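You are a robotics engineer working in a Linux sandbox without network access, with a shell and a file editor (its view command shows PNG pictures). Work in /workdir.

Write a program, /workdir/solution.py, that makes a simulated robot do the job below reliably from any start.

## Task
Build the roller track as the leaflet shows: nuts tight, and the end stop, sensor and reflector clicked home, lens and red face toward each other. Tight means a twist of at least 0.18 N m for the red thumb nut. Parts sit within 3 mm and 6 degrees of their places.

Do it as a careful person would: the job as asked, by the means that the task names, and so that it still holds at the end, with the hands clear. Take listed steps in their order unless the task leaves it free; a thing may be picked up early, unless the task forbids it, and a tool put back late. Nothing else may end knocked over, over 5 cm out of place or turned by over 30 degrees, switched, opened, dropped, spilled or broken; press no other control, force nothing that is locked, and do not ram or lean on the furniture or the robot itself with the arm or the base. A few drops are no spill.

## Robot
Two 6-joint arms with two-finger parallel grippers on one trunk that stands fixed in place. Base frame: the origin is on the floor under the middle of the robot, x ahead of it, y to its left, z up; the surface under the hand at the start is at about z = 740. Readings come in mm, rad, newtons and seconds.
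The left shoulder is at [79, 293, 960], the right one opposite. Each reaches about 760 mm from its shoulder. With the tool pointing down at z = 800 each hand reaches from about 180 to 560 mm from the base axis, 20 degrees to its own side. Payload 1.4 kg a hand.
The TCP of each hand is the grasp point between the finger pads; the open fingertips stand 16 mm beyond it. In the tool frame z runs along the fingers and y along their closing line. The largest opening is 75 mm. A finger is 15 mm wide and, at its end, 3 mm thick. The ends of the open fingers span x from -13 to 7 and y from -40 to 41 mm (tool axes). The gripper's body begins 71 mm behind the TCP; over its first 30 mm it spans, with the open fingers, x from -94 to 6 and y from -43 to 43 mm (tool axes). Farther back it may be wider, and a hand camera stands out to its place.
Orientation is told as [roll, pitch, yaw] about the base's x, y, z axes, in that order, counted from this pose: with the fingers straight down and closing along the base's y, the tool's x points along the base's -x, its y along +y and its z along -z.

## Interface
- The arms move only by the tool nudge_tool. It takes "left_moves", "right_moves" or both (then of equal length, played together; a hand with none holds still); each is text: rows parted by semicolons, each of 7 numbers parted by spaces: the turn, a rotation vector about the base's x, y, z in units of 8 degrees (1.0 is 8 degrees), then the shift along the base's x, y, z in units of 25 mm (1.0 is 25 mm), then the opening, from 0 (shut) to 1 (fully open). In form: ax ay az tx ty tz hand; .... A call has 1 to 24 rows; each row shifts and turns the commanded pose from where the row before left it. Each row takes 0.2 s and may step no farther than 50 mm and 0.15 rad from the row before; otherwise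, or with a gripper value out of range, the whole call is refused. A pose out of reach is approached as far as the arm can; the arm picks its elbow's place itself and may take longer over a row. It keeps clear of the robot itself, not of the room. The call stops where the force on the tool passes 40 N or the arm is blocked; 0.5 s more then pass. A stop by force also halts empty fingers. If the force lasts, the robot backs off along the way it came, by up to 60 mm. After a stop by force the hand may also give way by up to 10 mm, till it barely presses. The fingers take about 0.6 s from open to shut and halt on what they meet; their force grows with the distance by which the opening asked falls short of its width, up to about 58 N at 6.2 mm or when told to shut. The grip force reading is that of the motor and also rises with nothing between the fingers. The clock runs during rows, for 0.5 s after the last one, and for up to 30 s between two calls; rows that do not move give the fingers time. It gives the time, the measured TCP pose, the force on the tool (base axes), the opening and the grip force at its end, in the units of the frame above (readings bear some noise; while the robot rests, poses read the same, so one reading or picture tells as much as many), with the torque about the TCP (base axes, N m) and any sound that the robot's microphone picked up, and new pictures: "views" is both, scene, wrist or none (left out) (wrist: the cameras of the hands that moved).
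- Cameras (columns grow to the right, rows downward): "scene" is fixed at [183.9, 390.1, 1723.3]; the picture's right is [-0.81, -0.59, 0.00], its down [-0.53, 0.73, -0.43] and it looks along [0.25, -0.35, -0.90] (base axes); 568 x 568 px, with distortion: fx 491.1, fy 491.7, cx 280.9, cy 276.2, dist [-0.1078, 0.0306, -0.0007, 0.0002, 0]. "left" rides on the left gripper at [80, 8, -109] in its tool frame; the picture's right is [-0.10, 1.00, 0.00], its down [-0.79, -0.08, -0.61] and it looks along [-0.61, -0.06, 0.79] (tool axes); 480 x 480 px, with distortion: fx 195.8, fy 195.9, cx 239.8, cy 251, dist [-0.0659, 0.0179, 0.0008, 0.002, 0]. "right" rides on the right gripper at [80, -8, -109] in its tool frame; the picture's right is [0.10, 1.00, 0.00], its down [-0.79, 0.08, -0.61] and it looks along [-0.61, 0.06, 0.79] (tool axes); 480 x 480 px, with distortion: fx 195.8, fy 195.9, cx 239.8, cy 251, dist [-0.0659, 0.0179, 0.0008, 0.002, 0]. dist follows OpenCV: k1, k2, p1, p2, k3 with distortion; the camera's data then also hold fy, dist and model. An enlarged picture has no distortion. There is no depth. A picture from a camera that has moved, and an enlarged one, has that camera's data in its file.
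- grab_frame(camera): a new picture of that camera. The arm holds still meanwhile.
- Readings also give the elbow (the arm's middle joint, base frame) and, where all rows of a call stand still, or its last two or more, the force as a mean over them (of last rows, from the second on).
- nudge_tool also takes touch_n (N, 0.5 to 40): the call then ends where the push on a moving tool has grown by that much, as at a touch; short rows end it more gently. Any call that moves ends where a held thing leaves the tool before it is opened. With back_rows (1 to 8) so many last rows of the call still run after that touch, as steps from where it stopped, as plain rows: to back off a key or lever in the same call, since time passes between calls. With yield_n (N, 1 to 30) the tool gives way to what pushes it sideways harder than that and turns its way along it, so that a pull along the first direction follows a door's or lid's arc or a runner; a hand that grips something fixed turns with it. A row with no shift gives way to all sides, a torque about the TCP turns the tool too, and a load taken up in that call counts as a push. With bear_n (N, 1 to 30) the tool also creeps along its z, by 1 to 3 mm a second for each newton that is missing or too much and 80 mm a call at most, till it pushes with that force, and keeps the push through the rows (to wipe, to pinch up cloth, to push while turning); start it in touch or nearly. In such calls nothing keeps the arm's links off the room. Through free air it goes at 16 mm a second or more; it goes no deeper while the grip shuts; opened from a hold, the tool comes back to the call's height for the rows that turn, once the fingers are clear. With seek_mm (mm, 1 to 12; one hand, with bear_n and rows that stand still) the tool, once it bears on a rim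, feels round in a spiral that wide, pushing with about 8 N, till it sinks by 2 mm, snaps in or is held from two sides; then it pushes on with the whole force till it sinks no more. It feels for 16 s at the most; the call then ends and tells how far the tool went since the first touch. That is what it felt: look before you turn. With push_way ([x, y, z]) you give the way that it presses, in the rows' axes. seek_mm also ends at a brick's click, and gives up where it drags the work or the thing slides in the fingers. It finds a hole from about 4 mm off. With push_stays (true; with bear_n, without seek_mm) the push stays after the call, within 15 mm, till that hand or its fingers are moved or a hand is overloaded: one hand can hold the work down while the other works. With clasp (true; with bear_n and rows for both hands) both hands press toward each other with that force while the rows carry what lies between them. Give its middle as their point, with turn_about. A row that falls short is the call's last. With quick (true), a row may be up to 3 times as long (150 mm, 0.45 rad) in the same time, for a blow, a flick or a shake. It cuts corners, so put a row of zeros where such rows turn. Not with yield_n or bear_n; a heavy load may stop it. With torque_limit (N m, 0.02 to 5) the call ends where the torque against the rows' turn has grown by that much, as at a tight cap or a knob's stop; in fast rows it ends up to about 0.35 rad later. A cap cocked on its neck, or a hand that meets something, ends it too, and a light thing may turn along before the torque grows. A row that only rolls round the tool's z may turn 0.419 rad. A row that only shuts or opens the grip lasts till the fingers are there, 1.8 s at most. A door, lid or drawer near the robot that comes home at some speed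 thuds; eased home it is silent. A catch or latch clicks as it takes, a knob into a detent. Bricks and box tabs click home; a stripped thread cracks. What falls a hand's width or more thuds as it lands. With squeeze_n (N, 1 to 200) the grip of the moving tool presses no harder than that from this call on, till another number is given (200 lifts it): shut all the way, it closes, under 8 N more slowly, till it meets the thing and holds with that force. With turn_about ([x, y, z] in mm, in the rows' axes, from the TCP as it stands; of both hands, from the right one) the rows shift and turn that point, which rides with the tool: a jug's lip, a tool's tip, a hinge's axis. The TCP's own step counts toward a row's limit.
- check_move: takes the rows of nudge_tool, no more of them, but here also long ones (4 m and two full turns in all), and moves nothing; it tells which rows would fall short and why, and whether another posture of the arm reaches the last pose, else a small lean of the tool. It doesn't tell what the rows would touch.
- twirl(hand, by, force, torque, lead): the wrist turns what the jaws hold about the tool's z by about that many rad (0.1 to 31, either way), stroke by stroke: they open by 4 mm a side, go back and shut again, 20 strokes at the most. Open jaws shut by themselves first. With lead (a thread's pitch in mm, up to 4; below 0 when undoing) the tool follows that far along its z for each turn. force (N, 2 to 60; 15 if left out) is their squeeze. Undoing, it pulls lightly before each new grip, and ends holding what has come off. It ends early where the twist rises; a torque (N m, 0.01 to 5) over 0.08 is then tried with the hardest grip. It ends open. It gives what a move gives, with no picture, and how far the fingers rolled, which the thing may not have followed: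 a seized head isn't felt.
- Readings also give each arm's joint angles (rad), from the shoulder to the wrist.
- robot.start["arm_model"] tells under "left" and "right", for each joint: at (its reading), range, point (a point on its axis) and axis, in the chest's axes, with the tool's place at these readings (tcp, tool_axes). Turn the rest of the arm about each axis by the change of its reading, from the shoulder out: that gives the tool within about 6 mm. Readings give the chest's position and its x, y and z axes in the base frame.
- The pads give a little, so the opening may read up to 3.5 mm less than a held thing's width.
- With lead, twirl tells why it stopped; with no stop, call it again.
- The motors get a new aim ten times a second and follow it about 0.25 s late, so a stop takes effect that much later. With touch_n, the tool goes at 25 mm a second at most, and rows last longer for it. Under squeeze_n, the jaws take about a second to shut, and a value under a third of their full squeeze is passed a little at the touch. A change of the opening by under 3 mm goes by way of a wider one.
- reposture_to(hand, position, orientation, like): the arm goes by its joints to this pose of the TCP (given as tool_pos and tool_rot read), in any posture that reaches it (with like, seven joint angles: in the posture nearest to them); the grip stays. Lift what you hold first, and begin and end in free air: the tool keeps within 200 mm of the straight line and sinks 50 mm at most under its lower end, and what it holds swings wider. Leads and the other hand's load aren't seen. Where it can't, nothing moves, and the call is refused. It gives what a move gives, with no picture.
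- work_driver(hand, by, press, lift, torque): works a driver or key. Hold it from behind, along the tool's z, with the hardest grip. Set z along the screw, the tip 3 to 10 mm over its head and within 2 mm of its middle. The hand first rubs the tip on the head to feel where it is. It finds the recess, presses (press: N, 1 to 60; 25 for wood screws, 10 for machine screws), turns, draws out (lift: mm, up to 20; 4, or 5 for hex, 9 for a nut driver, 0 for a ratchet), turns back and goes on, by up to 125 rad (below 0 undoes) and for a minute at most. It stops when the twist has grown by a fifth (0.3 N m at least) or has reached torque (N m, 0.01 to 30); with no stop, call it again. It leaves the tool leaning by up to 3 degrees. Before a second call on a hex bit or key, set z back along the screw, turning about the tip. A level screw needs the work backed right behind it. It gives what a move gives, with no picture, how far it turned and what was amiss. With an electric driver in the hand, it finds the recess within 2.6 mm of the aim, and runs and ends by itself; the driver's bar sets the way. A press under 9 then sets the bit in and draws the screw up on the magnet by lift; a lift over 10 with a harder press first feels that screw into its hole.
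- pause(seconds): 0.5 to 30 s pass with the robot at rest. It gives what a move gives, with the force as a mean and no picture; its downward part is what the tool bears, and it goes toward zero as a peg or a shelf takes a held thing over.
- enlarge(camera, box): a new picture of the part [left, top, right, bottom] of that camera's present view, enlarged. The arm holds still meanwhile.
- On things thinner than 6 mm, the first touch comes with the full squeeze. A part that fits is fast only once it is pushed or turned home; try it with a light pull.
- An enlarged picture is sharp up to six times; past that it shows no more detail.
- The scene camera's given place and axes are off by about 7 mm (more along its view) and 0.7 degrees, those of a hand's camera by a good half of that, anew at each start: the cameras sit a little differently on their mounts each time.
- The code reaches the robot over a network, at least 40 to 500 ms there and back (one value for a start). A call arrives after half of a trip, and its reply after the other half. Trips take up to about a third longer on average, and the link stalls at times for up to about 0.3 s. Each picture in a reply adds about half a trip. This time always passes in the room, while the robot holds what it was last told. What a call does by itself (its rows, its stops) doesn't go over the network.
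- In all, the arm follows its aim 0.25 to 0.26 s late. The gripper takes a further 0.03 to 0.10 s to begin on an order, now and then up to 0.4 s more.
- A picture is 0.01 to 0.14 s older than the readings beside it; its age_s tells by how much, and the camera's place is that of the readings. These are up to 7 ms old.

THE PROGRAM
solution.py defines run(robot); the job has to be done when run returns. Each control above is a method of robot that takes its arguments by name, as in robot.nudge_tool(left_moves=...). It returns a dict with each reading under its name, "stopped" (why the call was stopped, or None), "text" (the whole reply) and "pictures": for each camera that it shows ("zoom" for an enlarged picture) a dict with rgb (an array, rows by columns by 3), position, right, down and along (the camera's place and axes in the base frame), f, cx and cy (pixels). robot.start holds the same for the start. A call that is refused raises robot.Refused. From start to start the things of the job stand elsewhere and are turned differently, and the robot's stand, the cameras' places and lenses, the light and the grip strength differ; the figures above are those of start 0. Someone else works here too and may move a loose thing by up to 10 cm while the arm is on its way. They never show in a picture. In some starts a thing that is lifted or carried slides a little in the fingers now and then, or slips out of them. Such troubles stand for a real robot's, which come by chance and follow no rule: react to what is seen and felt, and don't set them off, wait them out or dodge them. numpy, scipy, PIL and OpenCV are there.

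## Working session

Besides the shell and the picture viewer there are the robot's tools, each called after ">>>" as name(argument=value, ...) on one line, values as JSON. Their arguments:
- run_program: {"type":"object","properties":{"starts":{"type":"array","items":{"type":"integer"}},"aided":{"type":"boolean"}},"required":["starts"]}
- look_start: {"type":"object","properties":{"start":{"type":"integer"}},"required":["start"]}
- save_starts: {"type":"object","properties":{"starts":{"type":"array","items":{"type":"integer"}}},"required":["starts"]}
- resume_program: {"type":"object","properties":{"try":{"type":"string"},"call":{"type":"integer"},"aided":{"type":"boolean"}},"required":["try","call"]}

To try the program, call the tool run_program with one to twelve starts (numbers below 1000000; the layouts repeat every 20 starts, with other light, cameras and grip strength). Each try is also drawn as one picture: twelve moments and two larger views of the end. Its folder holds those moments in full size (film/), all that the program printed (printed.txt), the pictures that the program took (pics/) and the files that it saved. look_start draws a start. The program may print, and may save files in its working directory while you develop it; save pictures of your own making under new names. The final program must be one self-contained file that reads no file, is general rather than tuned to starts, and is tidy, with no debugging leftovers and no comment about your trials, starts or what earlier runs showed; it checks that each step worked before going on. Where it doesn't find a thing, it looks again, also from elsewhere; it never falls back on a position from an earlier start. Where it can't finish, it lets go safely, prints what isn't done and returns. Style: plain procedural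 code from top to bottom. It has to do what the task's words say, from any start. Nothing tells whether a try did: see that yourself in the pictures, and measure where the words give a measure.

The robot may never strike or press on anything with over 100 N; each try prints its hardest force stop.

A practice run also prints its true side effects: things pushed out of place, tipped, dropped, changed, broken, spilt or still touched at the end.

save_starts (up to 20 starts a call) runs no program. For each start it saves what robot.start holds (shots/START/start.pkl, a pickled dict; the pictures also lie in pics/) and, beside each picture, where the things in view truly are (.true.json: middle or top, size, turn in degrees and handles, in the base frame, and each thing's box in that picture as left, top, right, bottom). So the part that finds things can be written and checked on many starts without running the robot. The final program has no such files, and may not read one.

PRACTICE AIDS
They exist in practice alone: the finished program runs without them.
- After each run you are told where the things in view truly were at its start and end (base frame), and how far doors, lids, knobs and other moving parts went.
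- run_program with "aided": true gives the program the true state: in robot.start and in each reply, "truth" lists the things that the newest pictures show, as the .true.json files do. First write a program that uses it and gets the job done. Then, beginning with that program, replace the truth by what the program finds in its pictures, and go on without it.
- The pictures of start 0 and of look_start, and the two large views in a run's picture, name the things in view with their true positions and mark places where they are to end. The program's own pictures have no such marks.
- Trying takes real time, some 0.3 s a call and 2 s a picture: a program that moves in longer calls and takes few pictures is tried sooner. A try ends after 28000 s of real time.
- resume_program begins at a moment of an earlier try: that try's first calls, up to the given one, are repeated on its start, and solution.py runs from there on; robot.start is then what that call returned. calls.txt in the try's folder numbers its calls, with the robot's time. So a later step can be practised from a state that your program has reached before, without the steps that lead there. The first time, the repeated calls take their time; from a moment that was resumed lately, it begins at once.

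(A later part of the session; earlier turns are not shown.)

```bash
cd /workdir; sed -n '/CHECKPOINT plate/,$p' runs/014_start0/log.txt | grep -v 'fit plate' | cut -c1-420 | grep -v '  fit.*share 1.00 sup \(1.00\|0.[89]\)' | sed 's/\[\[/[/; s/  */ /g'
```

```text
 52 78.0 CHECKPOINT plate
 53 83.0 arrive r free move [ -9. -236. 98.] off [ 0.13 1.71 -0.6 ] dq [5 2 1 3 0 3] F [-3.4 3.4 -2. ]
 55 90.4 arrive l free move [252. 252. -34.] off [-1.57 -1.01 2.1 ] dq [ 2 -13 17 -3 -1 2] F [-8.1 -1.1 0.1]
 56 90.4 fit rail 1 ov18 share 0.99 sup 0.97 n 122 surprise 0.5 slack 4
 57 92.9 arrive l free move [ 5. -1. -35.] off [-0.17 1.2 -2.3 ] dq [-3 1 7 -7 -2 -4] F [2.5 0.7 1.3]
 58 92.9 fit rail 1 ov19 share 0.98 sup 0.96 n 127 surprise 1.0 slack 0
 59 95.7 arrive l free move [ 1. -1. -26.] off [-0.56 0.62 -0.59] dq [ -1 -6 15 -10 1 3] F [-2.2 -0.2 1.6]
 59 95.7 miss rail 1 [0.82, -0.58, 0.21, -0.0, 0.0, -0.0]
 60 97.1 width rail 1 15.8
 61 99.4 arrive l free move [ 0. 0. 25.] off [-1.59 -0.52 -6.29] dq [ 1 21 -16 9 0 0] F [ 0. -0.1 -2.6]
 62 99.4 fit rail 1 ov20 share 0.95 sup 0.92 n 111 surprise 0.0 slack 0
 62 99.4 held rail 1 [-16.12 1.13 38.81] [-179.7 30. 0.4]
 63 105.4 arrive l free move [-130. -343. 75.] off [-1.01 0.92 -4.03] dq [ 2 13 -12 13 7 -1] F [0.5 0.1 1.7]
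 64 105.4 held rail 1 [-16.19 1.01 38.87] [-179.6 29.9 0.4]
 64 105.4 CHECKPOINT rail 1 held
 65 107.4 stair [1 2 2 1 1 1] [-0.2 1.5 16.5 -6.6 0.9 1.3]
 66 108.7 stair [2 5 3 2 3 3] [ 1.1 2.9 19. -8.7 4.8 6. ]
 67 109.9 stair [2 7 5 4 4 4] [ 0.2 4.8 22.3 -11.2 4.1 5.8]
 68 111.1 stair [3 9 7 5 5 5] [ 1.5 11.3 21.4 -6.1 2.8 7.9]
 69 112.4 stair [ 4 12 8 6 7 7] [ 1.6 12.2 19.3 -4.1 2.2 5.9]
 70 113.7 stair [ 5 14 10 7 8 8] [ 2.7 11.2 22.8 -8.8 3.8 7.8]
 71 114.9 stair [ 6 16 12 8 9 9] [ 2.4 11.9 26.5 -17.8 0.7 6.7]
 72 116.2 stair [ 7 19 13 9 11 11] [ 3.5 13.2 23.7 -14.9 2.3 9.8]
 73 117.4 stair [ 8 21 15 10 12 12] [ 3. 12.7 25.5 -17.3 0.6 9.8]
 74 118.7 stair [ 8 23 17 12 13 13] [ 3.9 15.8 20.9 -14.3 2.1 12.6]
 75 119.9 stair [ 9 26 18 13 15 15] [ 4.4 13. 27.9 -22.3 2.2 13.6]
 76 121.2 stair [10 28 20 14 16 16] [ 4.7 13. 28.3 -22.8 2.3 13.9]
 77 122.4 stair [11 30 22 15 17 17] [ 5.2 15. 25.7 -20.2 0.9 19.7]
 78 123.6 stair [12 33 23 16 19 19] [ 4.8 14. 28. -22.7 -0.8 19.9]
 79 124.9 stair [11 30 22 15 17 17] [ 4.8 14.8 26.9 -22.4 -0.8 19.9]
 80 126.1 stair [10 28 20 14 16 16] [ 5.1 15.2 25.4 -21.4 -0.7 20.2]
 81 127.4 stair [ 9 26 18 13 15 15] [ 4.9 15.4 25.4 -21.5 -0.8 19.9]
 82 128.6 stair [ 8 23 17 12 13 13] [ 4.2 18. 19.6 -16.4 -2.2 18.6]
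 83 129.8 stair [ 8 21 15 11 12 12] [ 4.5 16.4 22.4 -19.3 -0.9 19.5]
 84 131.1 stair [ 7 19 13 9 11 11] [ 4.4 18.2 18.5 -15.5 -2.2 18.7]
 85 132.4 stair [ 6 16 12 8 9 9] [ 3.5 15.5 23.4 -19.7 -2. 18.8]
 86 133.6 stair [ 5 14 10 7 8 8] [ 3.3 15. 24.4 -21. -1.4 20.7]
 87 134.8 stair [ 4 12 8 6 7 7] [ 4.4 17.2 19. -16. -0.1 19.1]
 88 136.1 stair [3 9 7 5 5 5] [ 3.7 14.7 23.7 -20.3 -1.2 14.2]
 89 137.4 stair [2 7 5 4 4 4] [ 4.1 16.3 13.9 -4.6 -0.4 15. ]
 90 138.6 stair [2 5 3 2 3 3] [ 1.9 16.8 15.9 -8.3 -2. 13.5]
 91 139.9 stair [1 2 2 1 1 1] [ 1.3 17.1 15.5 -7.9 -2.2 12.9]
 92 141.1 stair [0 0 0 0 0 0] [ 1.4 16.7 14.7 -8.1 -1.2 9.1]
 93 142.5 stair [-1 -2 -2 -1 -1 -1] [ 1.2 15.3 13.6 -6. -0.9 10.1]
 94 143.7 stair [-2 -5 -3 -2 -3 -3] [ 0.3 13.9 11.9 -9.9 -0.9 9.4]
 95 145.0 stair [-3 -7 -5 -3 -4 -4] [-0.1 15.4 9.7 -8.1 -0.5 4.2]
 96 146.2 stair [-3 -9 -7 -5 -5 -5] [ 0.6 16. 5.4 -5.6 0.3 5.3]
 97 147.5 stair [ -4 -12 -8 -6 -7 -7] [ -0.4 15. 7.3 -14.3 -1.7 4.2]
 98 148.8 stair [ -5 -14 -10 -7 -8 -8] [ -0.5 15.3 6.2 -13.6 -1.7 4.1]
 99 150.0 stair [ -6 -16 -12 -8 -9 -9] [ -1.7 15.8 4.1 -13.8 -1.6 3.9]
 100 151.3 stair [ -7 -19 -13 -9 -11 -11] [ -4. 14.9 0.5 -18.8 -4. -0.2]
 101 152.6 stair [ -8 -21 -15 -10 -12 -12] [ -3.7 14.8 0.7 -19. -3.9 0.1]
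 102 153.9 stair [ -8 -23 -17 -12 -13 -13] [ -4.3 8.7 3.6 -21.4 -5.3 -4.1]
 103 155.1 stair [ -8 -21 -15 -10 -12 -12] [ -3.4 7.1 8. -27.2 -3.1 -0.4]
 104 156.4 stair [ -7 -19 -13 -9 -11 -11] [ -4.4 6.6 9.7 -27.9 -3.4 -1.5]
 105 157.6 stair [ -6 -16 -12 -8 -9 -9] [ -3.9 8.9 5. -19.5 -2.5 -1.8]
 106 158.8 stair [ -5 -14 -10 -7 -8 -8] [ -4.2 9.9 3.6 -17.3 -3.8 -2.8]
 107 160.1 stair [ -4 -12 -8 -6 -7 -7] [ -3.3 9.3 5.3 -13.7 -3.2 -1.4]
 108 161.4 stair [-3 -9 -7 -5 -5 -5] [ -2.8 10.5 3.5 -12.4 -3.7 -3. ]
 109 162.7 stair [-3 -7 -5 -3 -4 -4] [ -2.3 10.3 4.2 -13.2 -3.5 -2.4]
 110 163.9 stair [-2 -5 -3 -2 -3 -3] [ -1.4 8.5 7.6 -11.2 -3.5 -1.4]
 111 165.1 stair [-1 -2 -2 -1 -1 -1] [ -1.3 8. 9.9 -11.2 -2.1 2.3]
 112 166.3 stair [0 0 0 0 0 0] [ -2. 10.3 16. -11.6 -1.5 1.8]
 113 167.6 stair [1 2 2 1 1 1] [ -0.5 10.5 14.9 -10.4 -1.6 1.3]
 114 168.8 stair [2 5 3 2 3 3] [ 0.6 10.4 16. -5.9 0.8 3.5]
 115 170.1 stair [2 7 5 4 4 4] [ 1.3 9.5 17.5 -7.9 4.4 9.9]
 116 171.5 stair [3 9 7 5 5 5] [ 2.5 11.4 15.4 -5.6 5.4 9.1]
 117 172.8 stair [ 4 12 8 6 7 7] [ 2.4 10.8 25. -12.1 4.9 9.9]
 118 174.2 stair [ 5 14 10 7 8 8] [ 2.6 9.1 28.4 -15.5 4.8 9. ]
 119 175.4 stair [ 6 16 12 8 9 9] [ 2.4 10.3 27.9 -16. 4.8 8.7]
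 120 176.7 stair [ 7 19 13 9 11 11] [ 2.8 10.4 27.6 -16.1 4.9 9.2]
 120 176.7 TRIAL (0, 0) plain
 121 178.2 arrive l free move [ 6. -4. -5.] off [-0.1 0.97 -0.06] dq [-3 3 -5 8 -5 -2] F [ 5.1 -3.2 -0.7]
 122 179.5 arrive l free move [ 1. -0. 0.] off [-0.57 0.57 -0.16] dq [0 0 1 3 0 0] F [ 4.5 -4.4 -0.5]
 123 180.8 arrive l free move [ 0. -1. 0.] off [-0.31 0.52 -0.17] dq [ 0 0 0 3 0 -2] F [ 4.6 -3.5 -1.5]
 124 182.1 arrive l free move [-0. 0. 0.] off [ 0.33 -0.37 -0.51] dq [ 0 -6 16 -19 0 4] F [ 8.9 -5.1 -1.3]
 125 182.1 held rail 1 [-16.02 0.3 37.57] [-179.6 29.7 0.5]
 125 182.1 line rail 1 62.0 [-4.96, -1.59, -3.34], [-4.95, -1.81, -4.56]]
 126 184.2 arrive l free move [ 1. -5. 4.] off [-0.23 1.4 -2.37] dq [-2 1 6 -4 0 -1] F [-5.8 6. -2. ]
 127 185.5 arrive l free move [ 0. -1. 0.] off [ 1.14 -0.88 -1.09] dq [ 1 7 -9 1 3 0] F [-5.4 3.9 -0.7]
 128 186.7 arrive l free move [-1. 1. 3.] off [-1.15 0.5 -3.35] dq [ 1 7 -1 2 0 2] F [-0.4 0.8 -3.2]
 129 188.0 arrive l free move [ 1. -1. 4.] off [-1.03 0.77 -1.69] dq [ 0 6 -7 11 0 1] F [-0.6 0.7 -2.4]
 130 189.3 arrive l free move [ 1. -1. 0.] off [-0.54 -0.36 1.17] dq [ 0 -1 -3 4 -4 0] F [ 0.8 -0.4 -3.2]
 131 189.3 held rail 1 [-16.04 0.29 37.56] [-179.6 29.7 0.5]
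 131 189.3 line rail 1 62.0 [0.78, -1.01, 0.53], [0.78, -1.01, 0.16]]
 132 191.3 arrive l free move [ 1. 1. -0.] off [ 2.71 -2.19 3.08] dq [ 0 -5 1 -13 1 1] F [ 1. -0.5 -3. ]
 133 192.5 arrive l free move [-3. 2. -1.] off [ 0.43 -0.69 1.41] dq [ 1 -5 4 -7 2 4] F [ 5.6 -3.8 -2.5]
 134 193.8 arrive l free move [-1. 1. -4.] off [-1.18 1.33 2.3 ] dq [ 0 -7 2 9 2 1] F [-0.5 1.8 0.6]
 135 195.0 arrive l free move [ 1. -1. -2.] off [ 0.6 -0.47 -0.06] dq [ 0 0 1 -4 1 -1] F [-0.6 1. 0.5]
 136 195.0 held rail 1 [-16.04 0.28 37.55] [-179.6 29.7 0.6]
 136 195.0 line rail 1 62.0 [0.31, 0.71, -0.3], [0.31, 0.58, 0.39]]
 137 198.0 arrive l push move [-1. 0. -9.] off [-0.35 -0.43 -6.48] dq [ 1 4 20 -28 -2 -1] F [-4.1 2.8 0.1]
 138 198.0 fit rail 1 ov25 share 0.99 sup 0.98 n 109 surprise 0.1 slack 0
 138 198.0 held rail 1 [-15.98 0.11 37.21] [-179.6 29.7 0.6]
 138 198.0 pressed [-0.76, -1.03, 46.12], [-0.76, -0.46, 45.51]]
 139 201.1 arrive l free move [ 0. 0. 24.] off [-0.76 0.46 0.97] dq [ 0 -3 1 4 -1 1] F [-4.3 2.7 -4.1]
 140 201.1 held rail 1 [-16. 0.11 37.21] [-179.6 29.7 0.6]
 140 201.1 lifted [-1.17, -1.89, 71.21], [-1.17, -1.41, 70.7]]
 140 201.1 TRIAL (0, 0) plain
 141 203.3 arrive l free move [ 1. -1. -9.] off [ 0.53 0.09 -0.3 ] dq [ -1 -11 23 -24 -1 -1] F [ 0.5 -0.4 0.5]
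 142 204.5 arrive l free move [-0. 0. -0.] off [-0.2 0.15 -0.6 ] dq [ 0 1 -1 1 0 -2] F [ 1.1 -0.7 1.4]
 143 205.8 arrive l free move [-0. 0. -0.] off [ 0.08 0.18 -0.15] dq [ 0 0 0 0 1 -1] F [ 1.2 -0.6 1. ]
 144 207.1 arrive l free move [-0. -0. 0.] off [ 0.02 0.33 -3.45] dq [ 0 9 -5 1 2 2] F [-4.2 3.9 -1.5]
 145 208.3 arrive l free move [ 0. -0. 4.] off [-0.36 -0.19 -2.23] dq [ 0 5 0 -2 -2 0] F [ 6.3 -3.7 -2.4]
 146 208.3 held rail 1 [-16. 0.11 37.21] [-179.6 29.7 0.6]
 146 208.3 line rail 1 62.0 [-0.1, -0.35, -1.84], [-0.1, -0.59, -2.81]]
 147 210.2 arrive l free move [ 0. -0. -0.] off [-2.19 1.28 0.18] dq [ 0 0 -2 14 -3 -7] F [-0.1 -0.4 -3.3]
 148 211.5 arrive l free move [ 2. -1. 1.] off [-0.72 -0.01 1.11] dq [ 0 -3 2 2 -3 -2] F [ 0.6 -0.1 -3.6]
 149 212.7 arrive l free move [ 0. 0. -0.] off [-0.41 -0.44 0.23] dq [ 0 0 0 0 -4 0] F [ 1.2 -0.7 -3. ]
 150 214.0 arrive l free move [ 0. 0. -0.] off [-0.11 -0.44 0.33] dq [ 0 -1 2 -3 -2 1] F [ 0.6 -0.4 -2.2]
 151 214.0 held rail 1 [-15.99 0.1 37.22] [-179.6 29.7 0.6]
 151 214.0 line rail 1 62.0 [0.18, -0.78, 0.68], [0.18, -0.5, -0.89]]
 152 216.6 arrive l push move [ 0. -0. -9.] off [ 0.2 0.22 -6.96] dq [ 1 15 -1 -7 4 1] F [ 2.4 -1.6 2.8]
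 153 216.6 fit rail 1 ov29 share 0.99 sup 0.98 n 109 surprise 0.1 slack 0
 153 216.6 held rail 1 [-15.98 0.05 37.11] [-179.7 29.7 0.6]
 153 216.6 pressed [-1.07, -0.67, 43.12], [-1.06, -0.82, 45.28]]
 154 219.7 arrive l free move [ 0. 0. 26.] off [-1.14 1.06 0.58] dq [ 0 2 -8 15 2 1] F [-1.5 2.4 -3.5]
 155 219.7 held rail 1 [-15.99 0.05 37.12] [-179.7 29.7 0.6]
 155 219.7 lifted [-2.24, -1.98, 68.46], [-2.21, -2.3, 72.27]]
 155 219.7 TRIAL (1, 0) plain
 156 221.9 arrive l free move [ 2. -3. -9.] off [-0.4 0.47 -2.76] dq [-1 2 7 -7 -2 1] F [ 2.8 -1.7 1.6]
 157 223.1 arrive l free move [ 0. -0. 2.] off [-0.89 0.35 -1.13] dq [ 1 -1 5 -3 0 2] F [ 3. -1.7 -1.6]
 158 224.3 arrive l free move [ 1. -1. 0.] off [ 0.36 -0.69 2.78] dq [ 1 -5 -1 0 0 1] F [ 2.6 -1.2 -1.4]
 159 225.6 arrive l free move [-0. 1. -0.] off [0.36 0.65 0.76] dq [ 0 -1 -1 3 5 0] F [ 3.3 -2.5 -0.5]
 160 226.9 arrive l free move [-0. -1. 0.] off [0.46 0.18 0.62] dq [ 0 0 -3 3 4 0] F [ 2.6 -1.1 -1.5]
 161 226.9 held rail 1 [-16. 0.05 37.11] [-179.7 29.7 0.6]
 161 226.9 line rail 1 62.0 [-0.48, 0.29, 2.49], [-0.48, 0.04, 2.86]]
 162 228.9 arrive l free move [-0. -0. 0.] off [ 0.19 0.23 -0.27] dq [ 0 0 1 -1 2 0] F [ 0.6 -1.5 -3. ]
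 163 230.2 arrive l free move [-0. -0. 0.] off [ 0.2 0.22 -0.11] dq [0 0 0 0 2 0] F [ 1.6 -1.5 -2.2]
 164 231.5 arrive l free move [-0. -0. 0.] off [ 0.11 0.11 -0. ] dq [0 0 0 0 2 0] F [ 2.4 -0.9 -1.9]
 165 232.8 arrive l free move [-0. -0. 0.] off [0.12 0.13 0.02] dq [0 0 0 0 1 0] F [ 2.6 -0.7 -1.6]
 166 232.8 held rail 1 [-16. 0.05 37.11] [-179.7 29.7 0.6]
 166 232.8 line rail 1 62.0 [-0.25, -0.03, 2.5], [-0.25, -0.14, 2.67]]
 167 235.8 arrive l push move [ 0. -0. -12.] off [-0.28 0.9 -5.62] dq [ -3 8 7 -10 -7 -3] F [0.4 0.7 1.4]
 168 235.8 fit rail 1 ov33 share 0.99 sup 0.98 n 109 surprise 0.0 slack 0
 168 235.8 held rail 1 [-15.95 -0.02 36.95] [-179.7 29.6 0.6]
 168 235.8 pressed [-1.08, -1.17, 46.18], [-1.08, -0.72, 46.33]]
 169 238.7 arrive l free move [ 0. 0. 24.] off [-0.2 -0.05 -0.34] dq [ 0 3 -4 4 0 1] F [-0.4 0.1 -3.1]
 170 238.7 held rail 1 [-15.95 -0.02 36.96] [-179.7 29.6 0.6]
 170 238.7 lifted [-1.02, -1.48, 69.31], [-1.02, -1.07, 69.88]]
 170 238.7 TRIAL (0, 1.2) plain
 171 240.9 arrive l free move [ 2. -1. -8.] off [ 0.83 -0.64 -0.09] dq [-1 5 -9 4 -3 0] F [-0.2 0.3 0.4]
 172 242.2 arrive l free move [-1. 1. -0.] off [-1.19 0.58 -2.41] dq [ 1 0 9 -6 4 7] F [0.2 0.7 0.5]
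 173 243.4 arrive l free move [ 1. -0. 3.] off [-1.42 1.32 -0.73] dq [ 0 -3 8 0 1 3] F [ 3.9 -2.5 -2. ]
 174 244.7 arrive l free move [ 2. -1. 0.] off [-0.23 0.62 1.31] dq [ 0 -3 0 5 2 -2] F [-0.1 -0.8 -2.9]
 175 246.0 arrive l free move [ 0. -0. 0.] off [ 1.2 -1.16 2. ] dq [ 0 -2 -4 -2 -1 0] F [ 5.7 -3.7 -1.5]
 176 246.0 held rail 1 [-15.97 -0.03 36.93] [-179.7 29.6 0.6]
 176 246.0 line rail 1 62.0 [0.57, 0.87, 3.99], [0.57, 1.0, 3.06]]
 177 248.0 arrive l free move [-1. 1. -4.] off [ 0.88 -0.67 -0.48] dq [ 0 2 -2 -3 0 -2] F [-1.8 1.7 -0.3]
 178 249.3 arrive l free move [-1. 1. -0.] off [-0.49 0.08 -2.92] dq [ 1 5 1 -2 0 0] F [ 0.3 -0.4 -0.8]
 179 250.5 arrive l free move [ 0. -1. 3.] off [-1.06 0.72 -2.12] dq [0 4 0 3 0 4] F [ 4.5 -2.8 -3.1]
 180 251.8 arrive l free move [ 1. -0. 3.] off [-0.59 0.53 1.75] dq [ 0 -6 3 2 0 -2] F [ 1.4 -0.3 -2.4]
 181 251.8 held rail 1 [-15.97 -0.02 36.93] [-179.7 29.6 0.6]
 181 251.8 line rail 1 62.0 [-0.51, -1.07, 1.61], [-0.5, -0.68, 2.0]]
 182 253.8 arrive l free move [ 1. -0. 0.] off [ 0.51 -0.34 0.74] dq [ 0 0 -3 1 0 -3] F [ 2.4 -1.3 -1.9]
 183 255.1 arrive l free move [-1. 0. -2.] off [ 0.07 -0.14 -1.21] dq [ 0 4 -2 0 0 2] F [-5.6 4.4 -1. ]
 184 255.1 held rail 1 [-15.96 -0.02 36.94] [-179.7 29.6 0.6]
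 184 255.1 line rail 1 62.0 [0.03, -0.17, -1.1], [0.03, -0.47, -0.54]]
 185 257.7 arrive l push move [ 0. 0. -8.] off [-1.34 0.3 -6.69] dq [ 1 5 18 -20 0 2] F [ 0.5 -0.5 1.4]
 186 257.7 fit rail 1 ov38 share 0.99 sup 0.98 n 109 surprise 0.0 slack 0
 186 257.7 held rail 1 [-15.92 -0.04 36.9 ] [-179.7 29.6 0.6]
 186 257.7 pressed [-0.98, -1.05, 44.55], [-0.98, -0.78, 45.7]]
 187 260.9 arrive l free move [-0. -0. 25.] off [ 1.03 -0.98 1.94] dq [ 0 -5 3 -7 0 1] F [ 3.4 -1.8 -2.8]
 188 260.9 held rail 1 [-15.92 -0.04 36.92] [-179.7 29.6 0.6]
 188 260.9 lifted [0.14, 0.12, 72.23], [0.14, 0.31, 71.98]]
 188 260.9 TRIAL (2, 0) seek
 189 263.1 arrive l free move [ -0. -2. -10.] off [-0.07 0.21 -1.83] dq [ 0 -2 12 -12 2 1] F [0.4 1.2 1.1]
 190 264.3 arrive l free move [ 0. -0. 0.] off [-0.63 0.5 -2.73] dq [ 0 6 -1 1 1 1] F [ 2.3 -1. -0.5]
 191 265.6 arrive l free move [ 1. -1. 4.] off [-0.59 0.53 -3.11] dq [ 0 9 -5 5 0 -2] F [-1.3 0.7 -3. ]
 192 266.9 arrive l free move [ 1. -1. 3.] off [ 1.06 -0.67 0.74] dq [ 0 -2 2 -7 1 0] F [ 3.7 -2. -2.4]
 193 268.2 arrive l free move [-1. 1. -0.] off [-0.29 0.53 0.47] dq [ 0 0 -3 6 1 0] F [ 1.3 -1.7 -2.6]
 194 268.2 held rail 1 [-15.93 -0.05 36.91] [-179.7 29.6 0.6]
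 194 268.2 line rail 1 62.0 [-0.83, -0.37, 0.18], [-0.83, -0.3, 0.96]]
 195 270.1 arrive l free move [-0. -0. 0.] off [-2.3 0.9 0.21] dq [ 0 0 -2 13 -5 -3] F [ 4.4 -2.2 -2. ]
 196 271.4 arrive l free move [ 3. -1. 0.] off [-0.83 1.25 -0.29] dq [ 1 0 0 7 4 -2] F [ 2.7 -1.9 -1.6]
 197 272.6 arrive l free move [ 1. -1. 0.] off [-1.06 0.88 -0.15] dq [ 0 0 -1 7 0 0] F [ 1.8 -0.5 -2.2]
 198 273.9 arrive l free move [ 1. -1. 0.] off [-1.02 0.85 -0.23] dq [0 0 0 6 0 0] F [ 1.7 -0.3 -2.3]
 199 273.9 held rail 1 [-15.93 -0.04 36.91] [-179.7 29.6 0.6]
 199 273.9 line rail 1 62.0 [-1.34, -1.19, 0.38], [-1.33, -0.93, 1.99]]
 200 276.0 arrive l free move [ 1. -1. 0.] off [-0.82 0.71 -0.2 ] dq [0 0 0 5 1 1] F [-0.1 1.2 -2.6]
 201 277.2 arrive l free move [ 1. -1. 0.] off [ 1.65 -1.49 1.46] dq [ 1 -3 1 -10 3 3] F [ 5.5 -3.2 -2.2]
 202 278.6 arrive l free move [-2. 1. -3.] off [-0.95 0.52 -0.61] dq [ 0 0 2 2 -1 0] F [-3.7 2.4 0.4]
 203 279.9 arrive l free move [ 1. -1. 0.] off [ 0.04 -1.07 -1.84] dq [ 0 5 -1 -5 -5 0] F [-2.7 1.2 -0.5]
 204 279.9 held rail 1 [-15.91 -0.06 36.87] [-179.7 29.6 0.6]
 204 279.9 line rail 1 62.0 [0.54, -0.63, -2.87], [0.54, -0.56, -2.74]]
 205 282.0 arrive l free move [ 0. 0. -0.] off [-0.1 -0.39 0.03] dq [ 0 0 0 -1 -2 0] F [-0.1 0.8 0.6]
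 206 283.2 arrive l free move [ 0. 0. -0.] off [ 0. 0.08 -0.08] dq [0 0 0 0 0 0] F [ 1.3 -1.1 0.1]
 207 284.5 arrive l free move [-0. 0. 3.] off [-0.52 0.58 -1.31] dq [ 0 5 -5 7 1 0] F [ 5.5 -4. -2.2]
 208 285.8 arrive l free move [ 1. -1. 0.] off [-0.61 0.5 0.01] dq [ 0 0 -1 4 0 0] F [-0.6 1.6 -3.8]
 209 285.8 held rail 1 [-15.92 -0.06 36.86] [-179.7 29.6 0.6]
 209 285.8 line rail 1 62.0 [-0.45, -0.7, -1.91], [-0.45, -0.97, -0.59]]
 210 288.4 arrive l push move [ 1. -0. -8.] off [-0.94 1.07 -6.03] dq [-2 8 9 -9 -6 -2] F [ 0.3 -0.4 1.7]
 211 288.4 fit rail 1 ov44 share 0.99 sup 0.98 n 109 surprise 0.0 slack 0
 211 288.4 held rail 1 [-15.87 -0.08 36.79] [-179.7 29.6 0.6]
 211 288.4 pressed [-0.06, -1.1, 46.22], [-0.06, -0.92, 46.48]]
 212 291.4 arrive l free move [ 0. 0. 24.] off [-0.17 -0.09 0.67] dq [ 0 -6 8 -7 0 -1] F [-1.4 1.2 -4. ]
 213 291.4 held rail 1 [-15.89 -0.08 36.79] [-179.7 29.6 0.6]
 213 291.4 lifted [0.12, -1.44, 70.92], [0.12, -0.98, 70.58]]
 213 291.4 TRIAL (0, 2) seek
 214 293.6 arrive l free move [ 3. -0. -9.] off [ 2.53 -1.69 3.41] dq [-1 -4 -3 -7 0 0] F [ 0.6 -1.3 0.7]
 215 294.9 arrive l free move [-2. 2. -3.] off [-1.2 0.92 -3.9 ] dq [ 0 -2 20 -16 0 0] F [-8.6 5. -1. ]
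 216 296.2 arrive l free move [ 1. -1. 4.] off [-0.04 0.45 2.79] dq [ 0 -7 3 2 1 0] F [ 4. -3.3 -2.3]
 217 297.4 arrive l free move [ 0. -1. -3.] off [ 0.11 -0.6 1.98] dq [-1 -3 0 0 -6 -2] F [-6.9 3.8 -0.7]
 218 298.7 arrive l free move [ 0. 0. -0.] off [-0.04 0.12 -2.6 ] dq [ 0 5 0 -2 1 0] F [-3.8 2.9 0.3]
 219 298.7 held rail 1 [-15.89 -0.08 36.78] [-179.7 29.6 0.6]
 219 298.7 line rail 1 62.0 [0.07, 0.11, 0.13], [0.07, 0.29, -1.65]]
 220 301.3 arrive l push move [-0. -0. -8.] off [-1.64 0.73 -9.41] dq [ 1 18 1 -5 -1 1] F [ 0.4 -0.2 0.8]
 221 301.3 fit rail 1 ov47 share 0.99 sup 0.98 n 108 surprise 0.0 slack 0
 221 301.3 held rail 1 [-15.88 -0.06 36.82] [-179.7 29.6 0.6]
 221 301.3 pressed [-0.92, -0.9, 40.5], [-0.9, -0.7, 43.29]]
 222 304.6 arrive l free move [ 0. -0. 28.] off [-1.03 0.67 -1.31] dq [ 0 6 -8 11 0 0] F [-1.2 0.8 -3.7]
 223 304.6 held rail 1 [-15.88 -0.06 36.82] [-179.7 29.6 0.6]
 223 304.6 lifted [-1.68, -2.23, 66.43], [-1.64, -2.03, 70.61]]
 223 304.6 TRIAL (-2, -2) seek
 224 306.7 arrive l free move [-1. 1. -7.] off [ 1.22 -1.03 2.59] dq [ 0 -2 -6 1 1 1] F [ 6.2 -4.7 -1.1]
 225 308.0 arrive l free move [-1. 1. -0.] off [-2.29 1.82 -0.66] dq [ 0 -5 11 2 0 0] F [ 2.4 -1.2 -0.7]
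 226 309.2 arrive l free move [ 2. -2. 1.] off [-0.16 0.1 0.27] dq [ 0 0 -1 2 0 0] F [ 3.2 -1.6 -1.6]
 227 310.4 arrive l free move [ 0. -0. -0.] off [ 0.64 -0.45 0.17] dq [ 0 0 0 -3 0 0] F [ 2.7 -0.9 -1.4]
 228 311.7 arrive l free move [-0. 0. -2.] off [-0.04 0.05 -1.1 ] dq [ 0 2 0 -1 0 -1] F [-2.2 1.9 -0.1]
 229 311.7 held rail 1 [-15.89 -0.06 36.81] [-179.7 29.6 0.6]
 229 311.7 line rail 1 62.0 [-0.09, -0.6, -0.98], [-0.09, -0.22, -0.82]]
 230 314.2 arrive l push move [ 0. -0. -8.] off [ 0.99 -1.08 4.55] dq [ 1 -5 -9 7 0 -1] F [-2.4 2.5 5.5]
 231 314.2 held rail 1 [-15.88 -0.06 36.82] [-179.7 29.6 0.6]
 231 314.2 pressed [-0.81, -1.21, 58.09], [-0.81, -0.96, 57.22]]
 232 321.8 CALL nudge_tool {'bear_n': 8, 'push_way': [0.008084275801884012, -0.006450612589366535, -0.9999465156107005], 'seek_mm': 4} -> stopped in row 3 (left hand): it sank and bears again, or is held from two sides; the commanded pose is now the measured one | left joints allow a turn about the tool's z of: [1.047, -2.967] / the left tool went since the first touch: [1.5, -2.0, -58.3] / stopped in row 3 (left ha
 232 321.8 STOPPED stopped in row 3 (left hand): it sank and bears again, or is held from two sides; the commanded pose is now the measured one
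 233 321.8 fit rail 1 ov51 share 0.98 sup 0.86 n 101 surprise 18.3 slack 0
 233 321.8 held rail 1 [-15.13 -0.02 37.02] [-179.7 31.5 0.6]
 233 321.8 sought [2.64, -1.09, 1.56], [2.65, -0.85, 0.08]] [0.2, 0.8, 1.1]
 234 324.0 after [2.62, -1.12, 1.4], [2.63, -0.88, -0.02]] [0.7, -0.4, -0.1]
 235 327.9 arrive l free move [ 0. 0. 69.] off [-4.83 5.09 -6.99] dq [ 0 0 23 3 4 -1] F [-0.3 0. -2.2]
 236 327.9 held rail 1 [-14.88 -0.02 37.09] [-179.6 31.6 0.6]
 236 327.9 lifted [-2.9, -6.64, 60.4], [-2.87, -6.5, 64.01]]
 236 327.9 TRIAL (0, 0) seek
 237 330.0 arrive l free move [ 6. -3. -1.] off [ 2.19 -1.27 2.56] dq [-1 -1 -5 -4 -2 3] F [-2.8 1.1 0. ]
 238 331.3 arrive l free move [-2. 2. -1.] off [-0.03 0.38 -3.46] dq [-1 8 -1 -1 0 1] F [-3.7 2.5 -1.1]
 239 332.6 arrive l free move [-0. -0. 0.] off [ 0.35 0.29 -0.03] dq [ 0 2 -5 5 2 -2] F [-2.7 2.6 -0.7]
 240 333.9 arrive l free move [-0. -0. 0.] off [ 0.27 0.28 -0.15] dq [0 0 0 0 2 0] F [-2.4 2.1 -0.8]
 241 335.1 arrive l free move [-0. -0. 0.] off [ 0.27 0.29 -0.09] dq [0 0 0 0 2 0] F [-3.4 2.4 -1. ]
 242 335.1 held rail 1 [-14.75 -0.07 37.05] [-179.6 31.6 0.6]
 242 335.1 line rail 1 62.0 [-1.86, -1.15, -3.69], [-1.86, -0.93, -2.15]]
 243 337.1 arrive l free move [ 1. -2. 1.] off [-0.9 1.07 -0.57] dq [0 0 0 5 1 0] F [-5.1 3.5 -0.6]
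 244 338.4 arrive l free move [ 1. -1. 3.] off [-0.05 -0.44 -1.96] dq [-1 5 -1 -3 -6 0] F [ 0.1 0.2 -3. ]
 245 339.6 arrive l free move [-0. 0. 0.] off [ 2.04 -1.74 4.39] dq [ 0 -7 -1 -7 -1 4] F [ 4.7 -2.7 -2.1]
 246 340.9 arrive l free move [-2. 2. -3.] off [-1.22 0.91 -1.01] dq [ 0 4 -5 10 0 0] F [ 2. -0.8 0.5]
 247 340.9 held rail 1 [-14.71 -0.08 37.04] [-179.6 31.6 0.6]
 247 340.9 line rail 1 62.0 [-1.07, -1.95, -1.46], [-1.07, -2.32, -1.66]]
 248 342.8 arrive l free move [ 2. -1. 0.] off [-1.3 0.84 -2.5 ] dq [-1 4 1 3 -4 0] F [-0.8 0.1 -0.5]
 249 344.1 arrive l free move [ 1. -0. 4.] off [ 1.09 -0.55 -1.64] dq [ 0 5 -3 -4 1 -2] F [ 4.2 -2.1 -2.3]
 250 345.4 arrive l free move [-0. 0. 0.] off [ 0.82 -0.69 1.75] dq [ 0 -4 2 -4 0 -1] F [ 2.7 -2.4 -1.5]
 251 346.7 arrive l free move [-1. 1. -0.] off [-0.29 0.37 0.44] dq [ 0 0 -3 5 1 4] F [ 1.4 -1.3 -2.5]
 252 346.7 held rail 1 [-14.7 -0.08 37.05] [-179.6 31.6 0.6]
 252 346.7 line rail 1 62.0 [-0.65, 0.2, 1.05], [-0.65, -0.76, 0.11]]
 253 348.7 arrive l free move [ 0. -0. -0.] off [ 0.05 -0.03 1.57] dq [ 0 -5 3 -2 0 2] F [ 4.7 -3.5 -1.6]
 254 350.0 arrive l free move [ 0. -0. -0.] off [-0.08 0. 0. ] dq [0 0 0 0 0 2] F [ 3.7 -3.2 -1.9]
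 255 351.2 arrive l free move [ 0. -0. -0.] off [-0.05 0.09 0.11] dq [0 0 0 0 0 2] F [ 4. -2.5 -1.2]
 256 352.5 arrive l free move [-0. -0. 0.] off [0.35 0.21 1.25] dq [ 0 -3 0 1 2 0] F [ 5.5 -4.6 -0.7]
 257 352.5 held rail 1 [-14.69 -0.08 37.06] [-179.6 31.7 0.6]
 257 352.5 line rail 1 62.0 [-0.56, 0.37, 4.6], [-0.55, -0.11, 2.8]]
 258 355.7 arrive l push move [ -1. -1. -12.] off [ 0.18 0.9 -5.38] dq [-2 11 0 -3 -3 -5] F [-0.7 1. 1.4]
 259 355.7 fit rail 1 ov57 share 0.99 sup 0.98 n 110 surprise 0.0 slack 0
 259 355.7 held rail 1 [-14.66 -0.08 37.03] [-179.6 31.7 0.6]
 259 355.7 pressed [-1.01, -1.05, 46.36], [-1.01, -0.04, 47.21]]
 260 358.8 arrive l free move [-0. 0. 23.] off [ 2.39 -1.8 4.02] dq [ 0 -3 -7 -2 1 1] F [-0.5 0.6 -3.2]
 261 358.8 held rail 1 [-14.66 -0.08 37.05] [-179.6 31.7 0.6]
 261 358.8 lifted [0.93, 1.7, 74.74], [0.93, 2.45, 73.77]]
```

```bash
cd /workdir && ls && wc -l src/*.py
```

```text
dev
pics
runs
shots
solution.py
src
start0
tmp
   89 src/a_head.py
   47 src/b_kin.py
  222 src/c_models.py
  257 src/d_vision.py
  251 src/e_belief.py
  230 src/f_motion.py
  195 src/g_survey.py
  159 src/h_plan.py
  111 src/i_handle.py
  120 src/j_steps.py
   62 src/z_dev.py
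 1743 total
```

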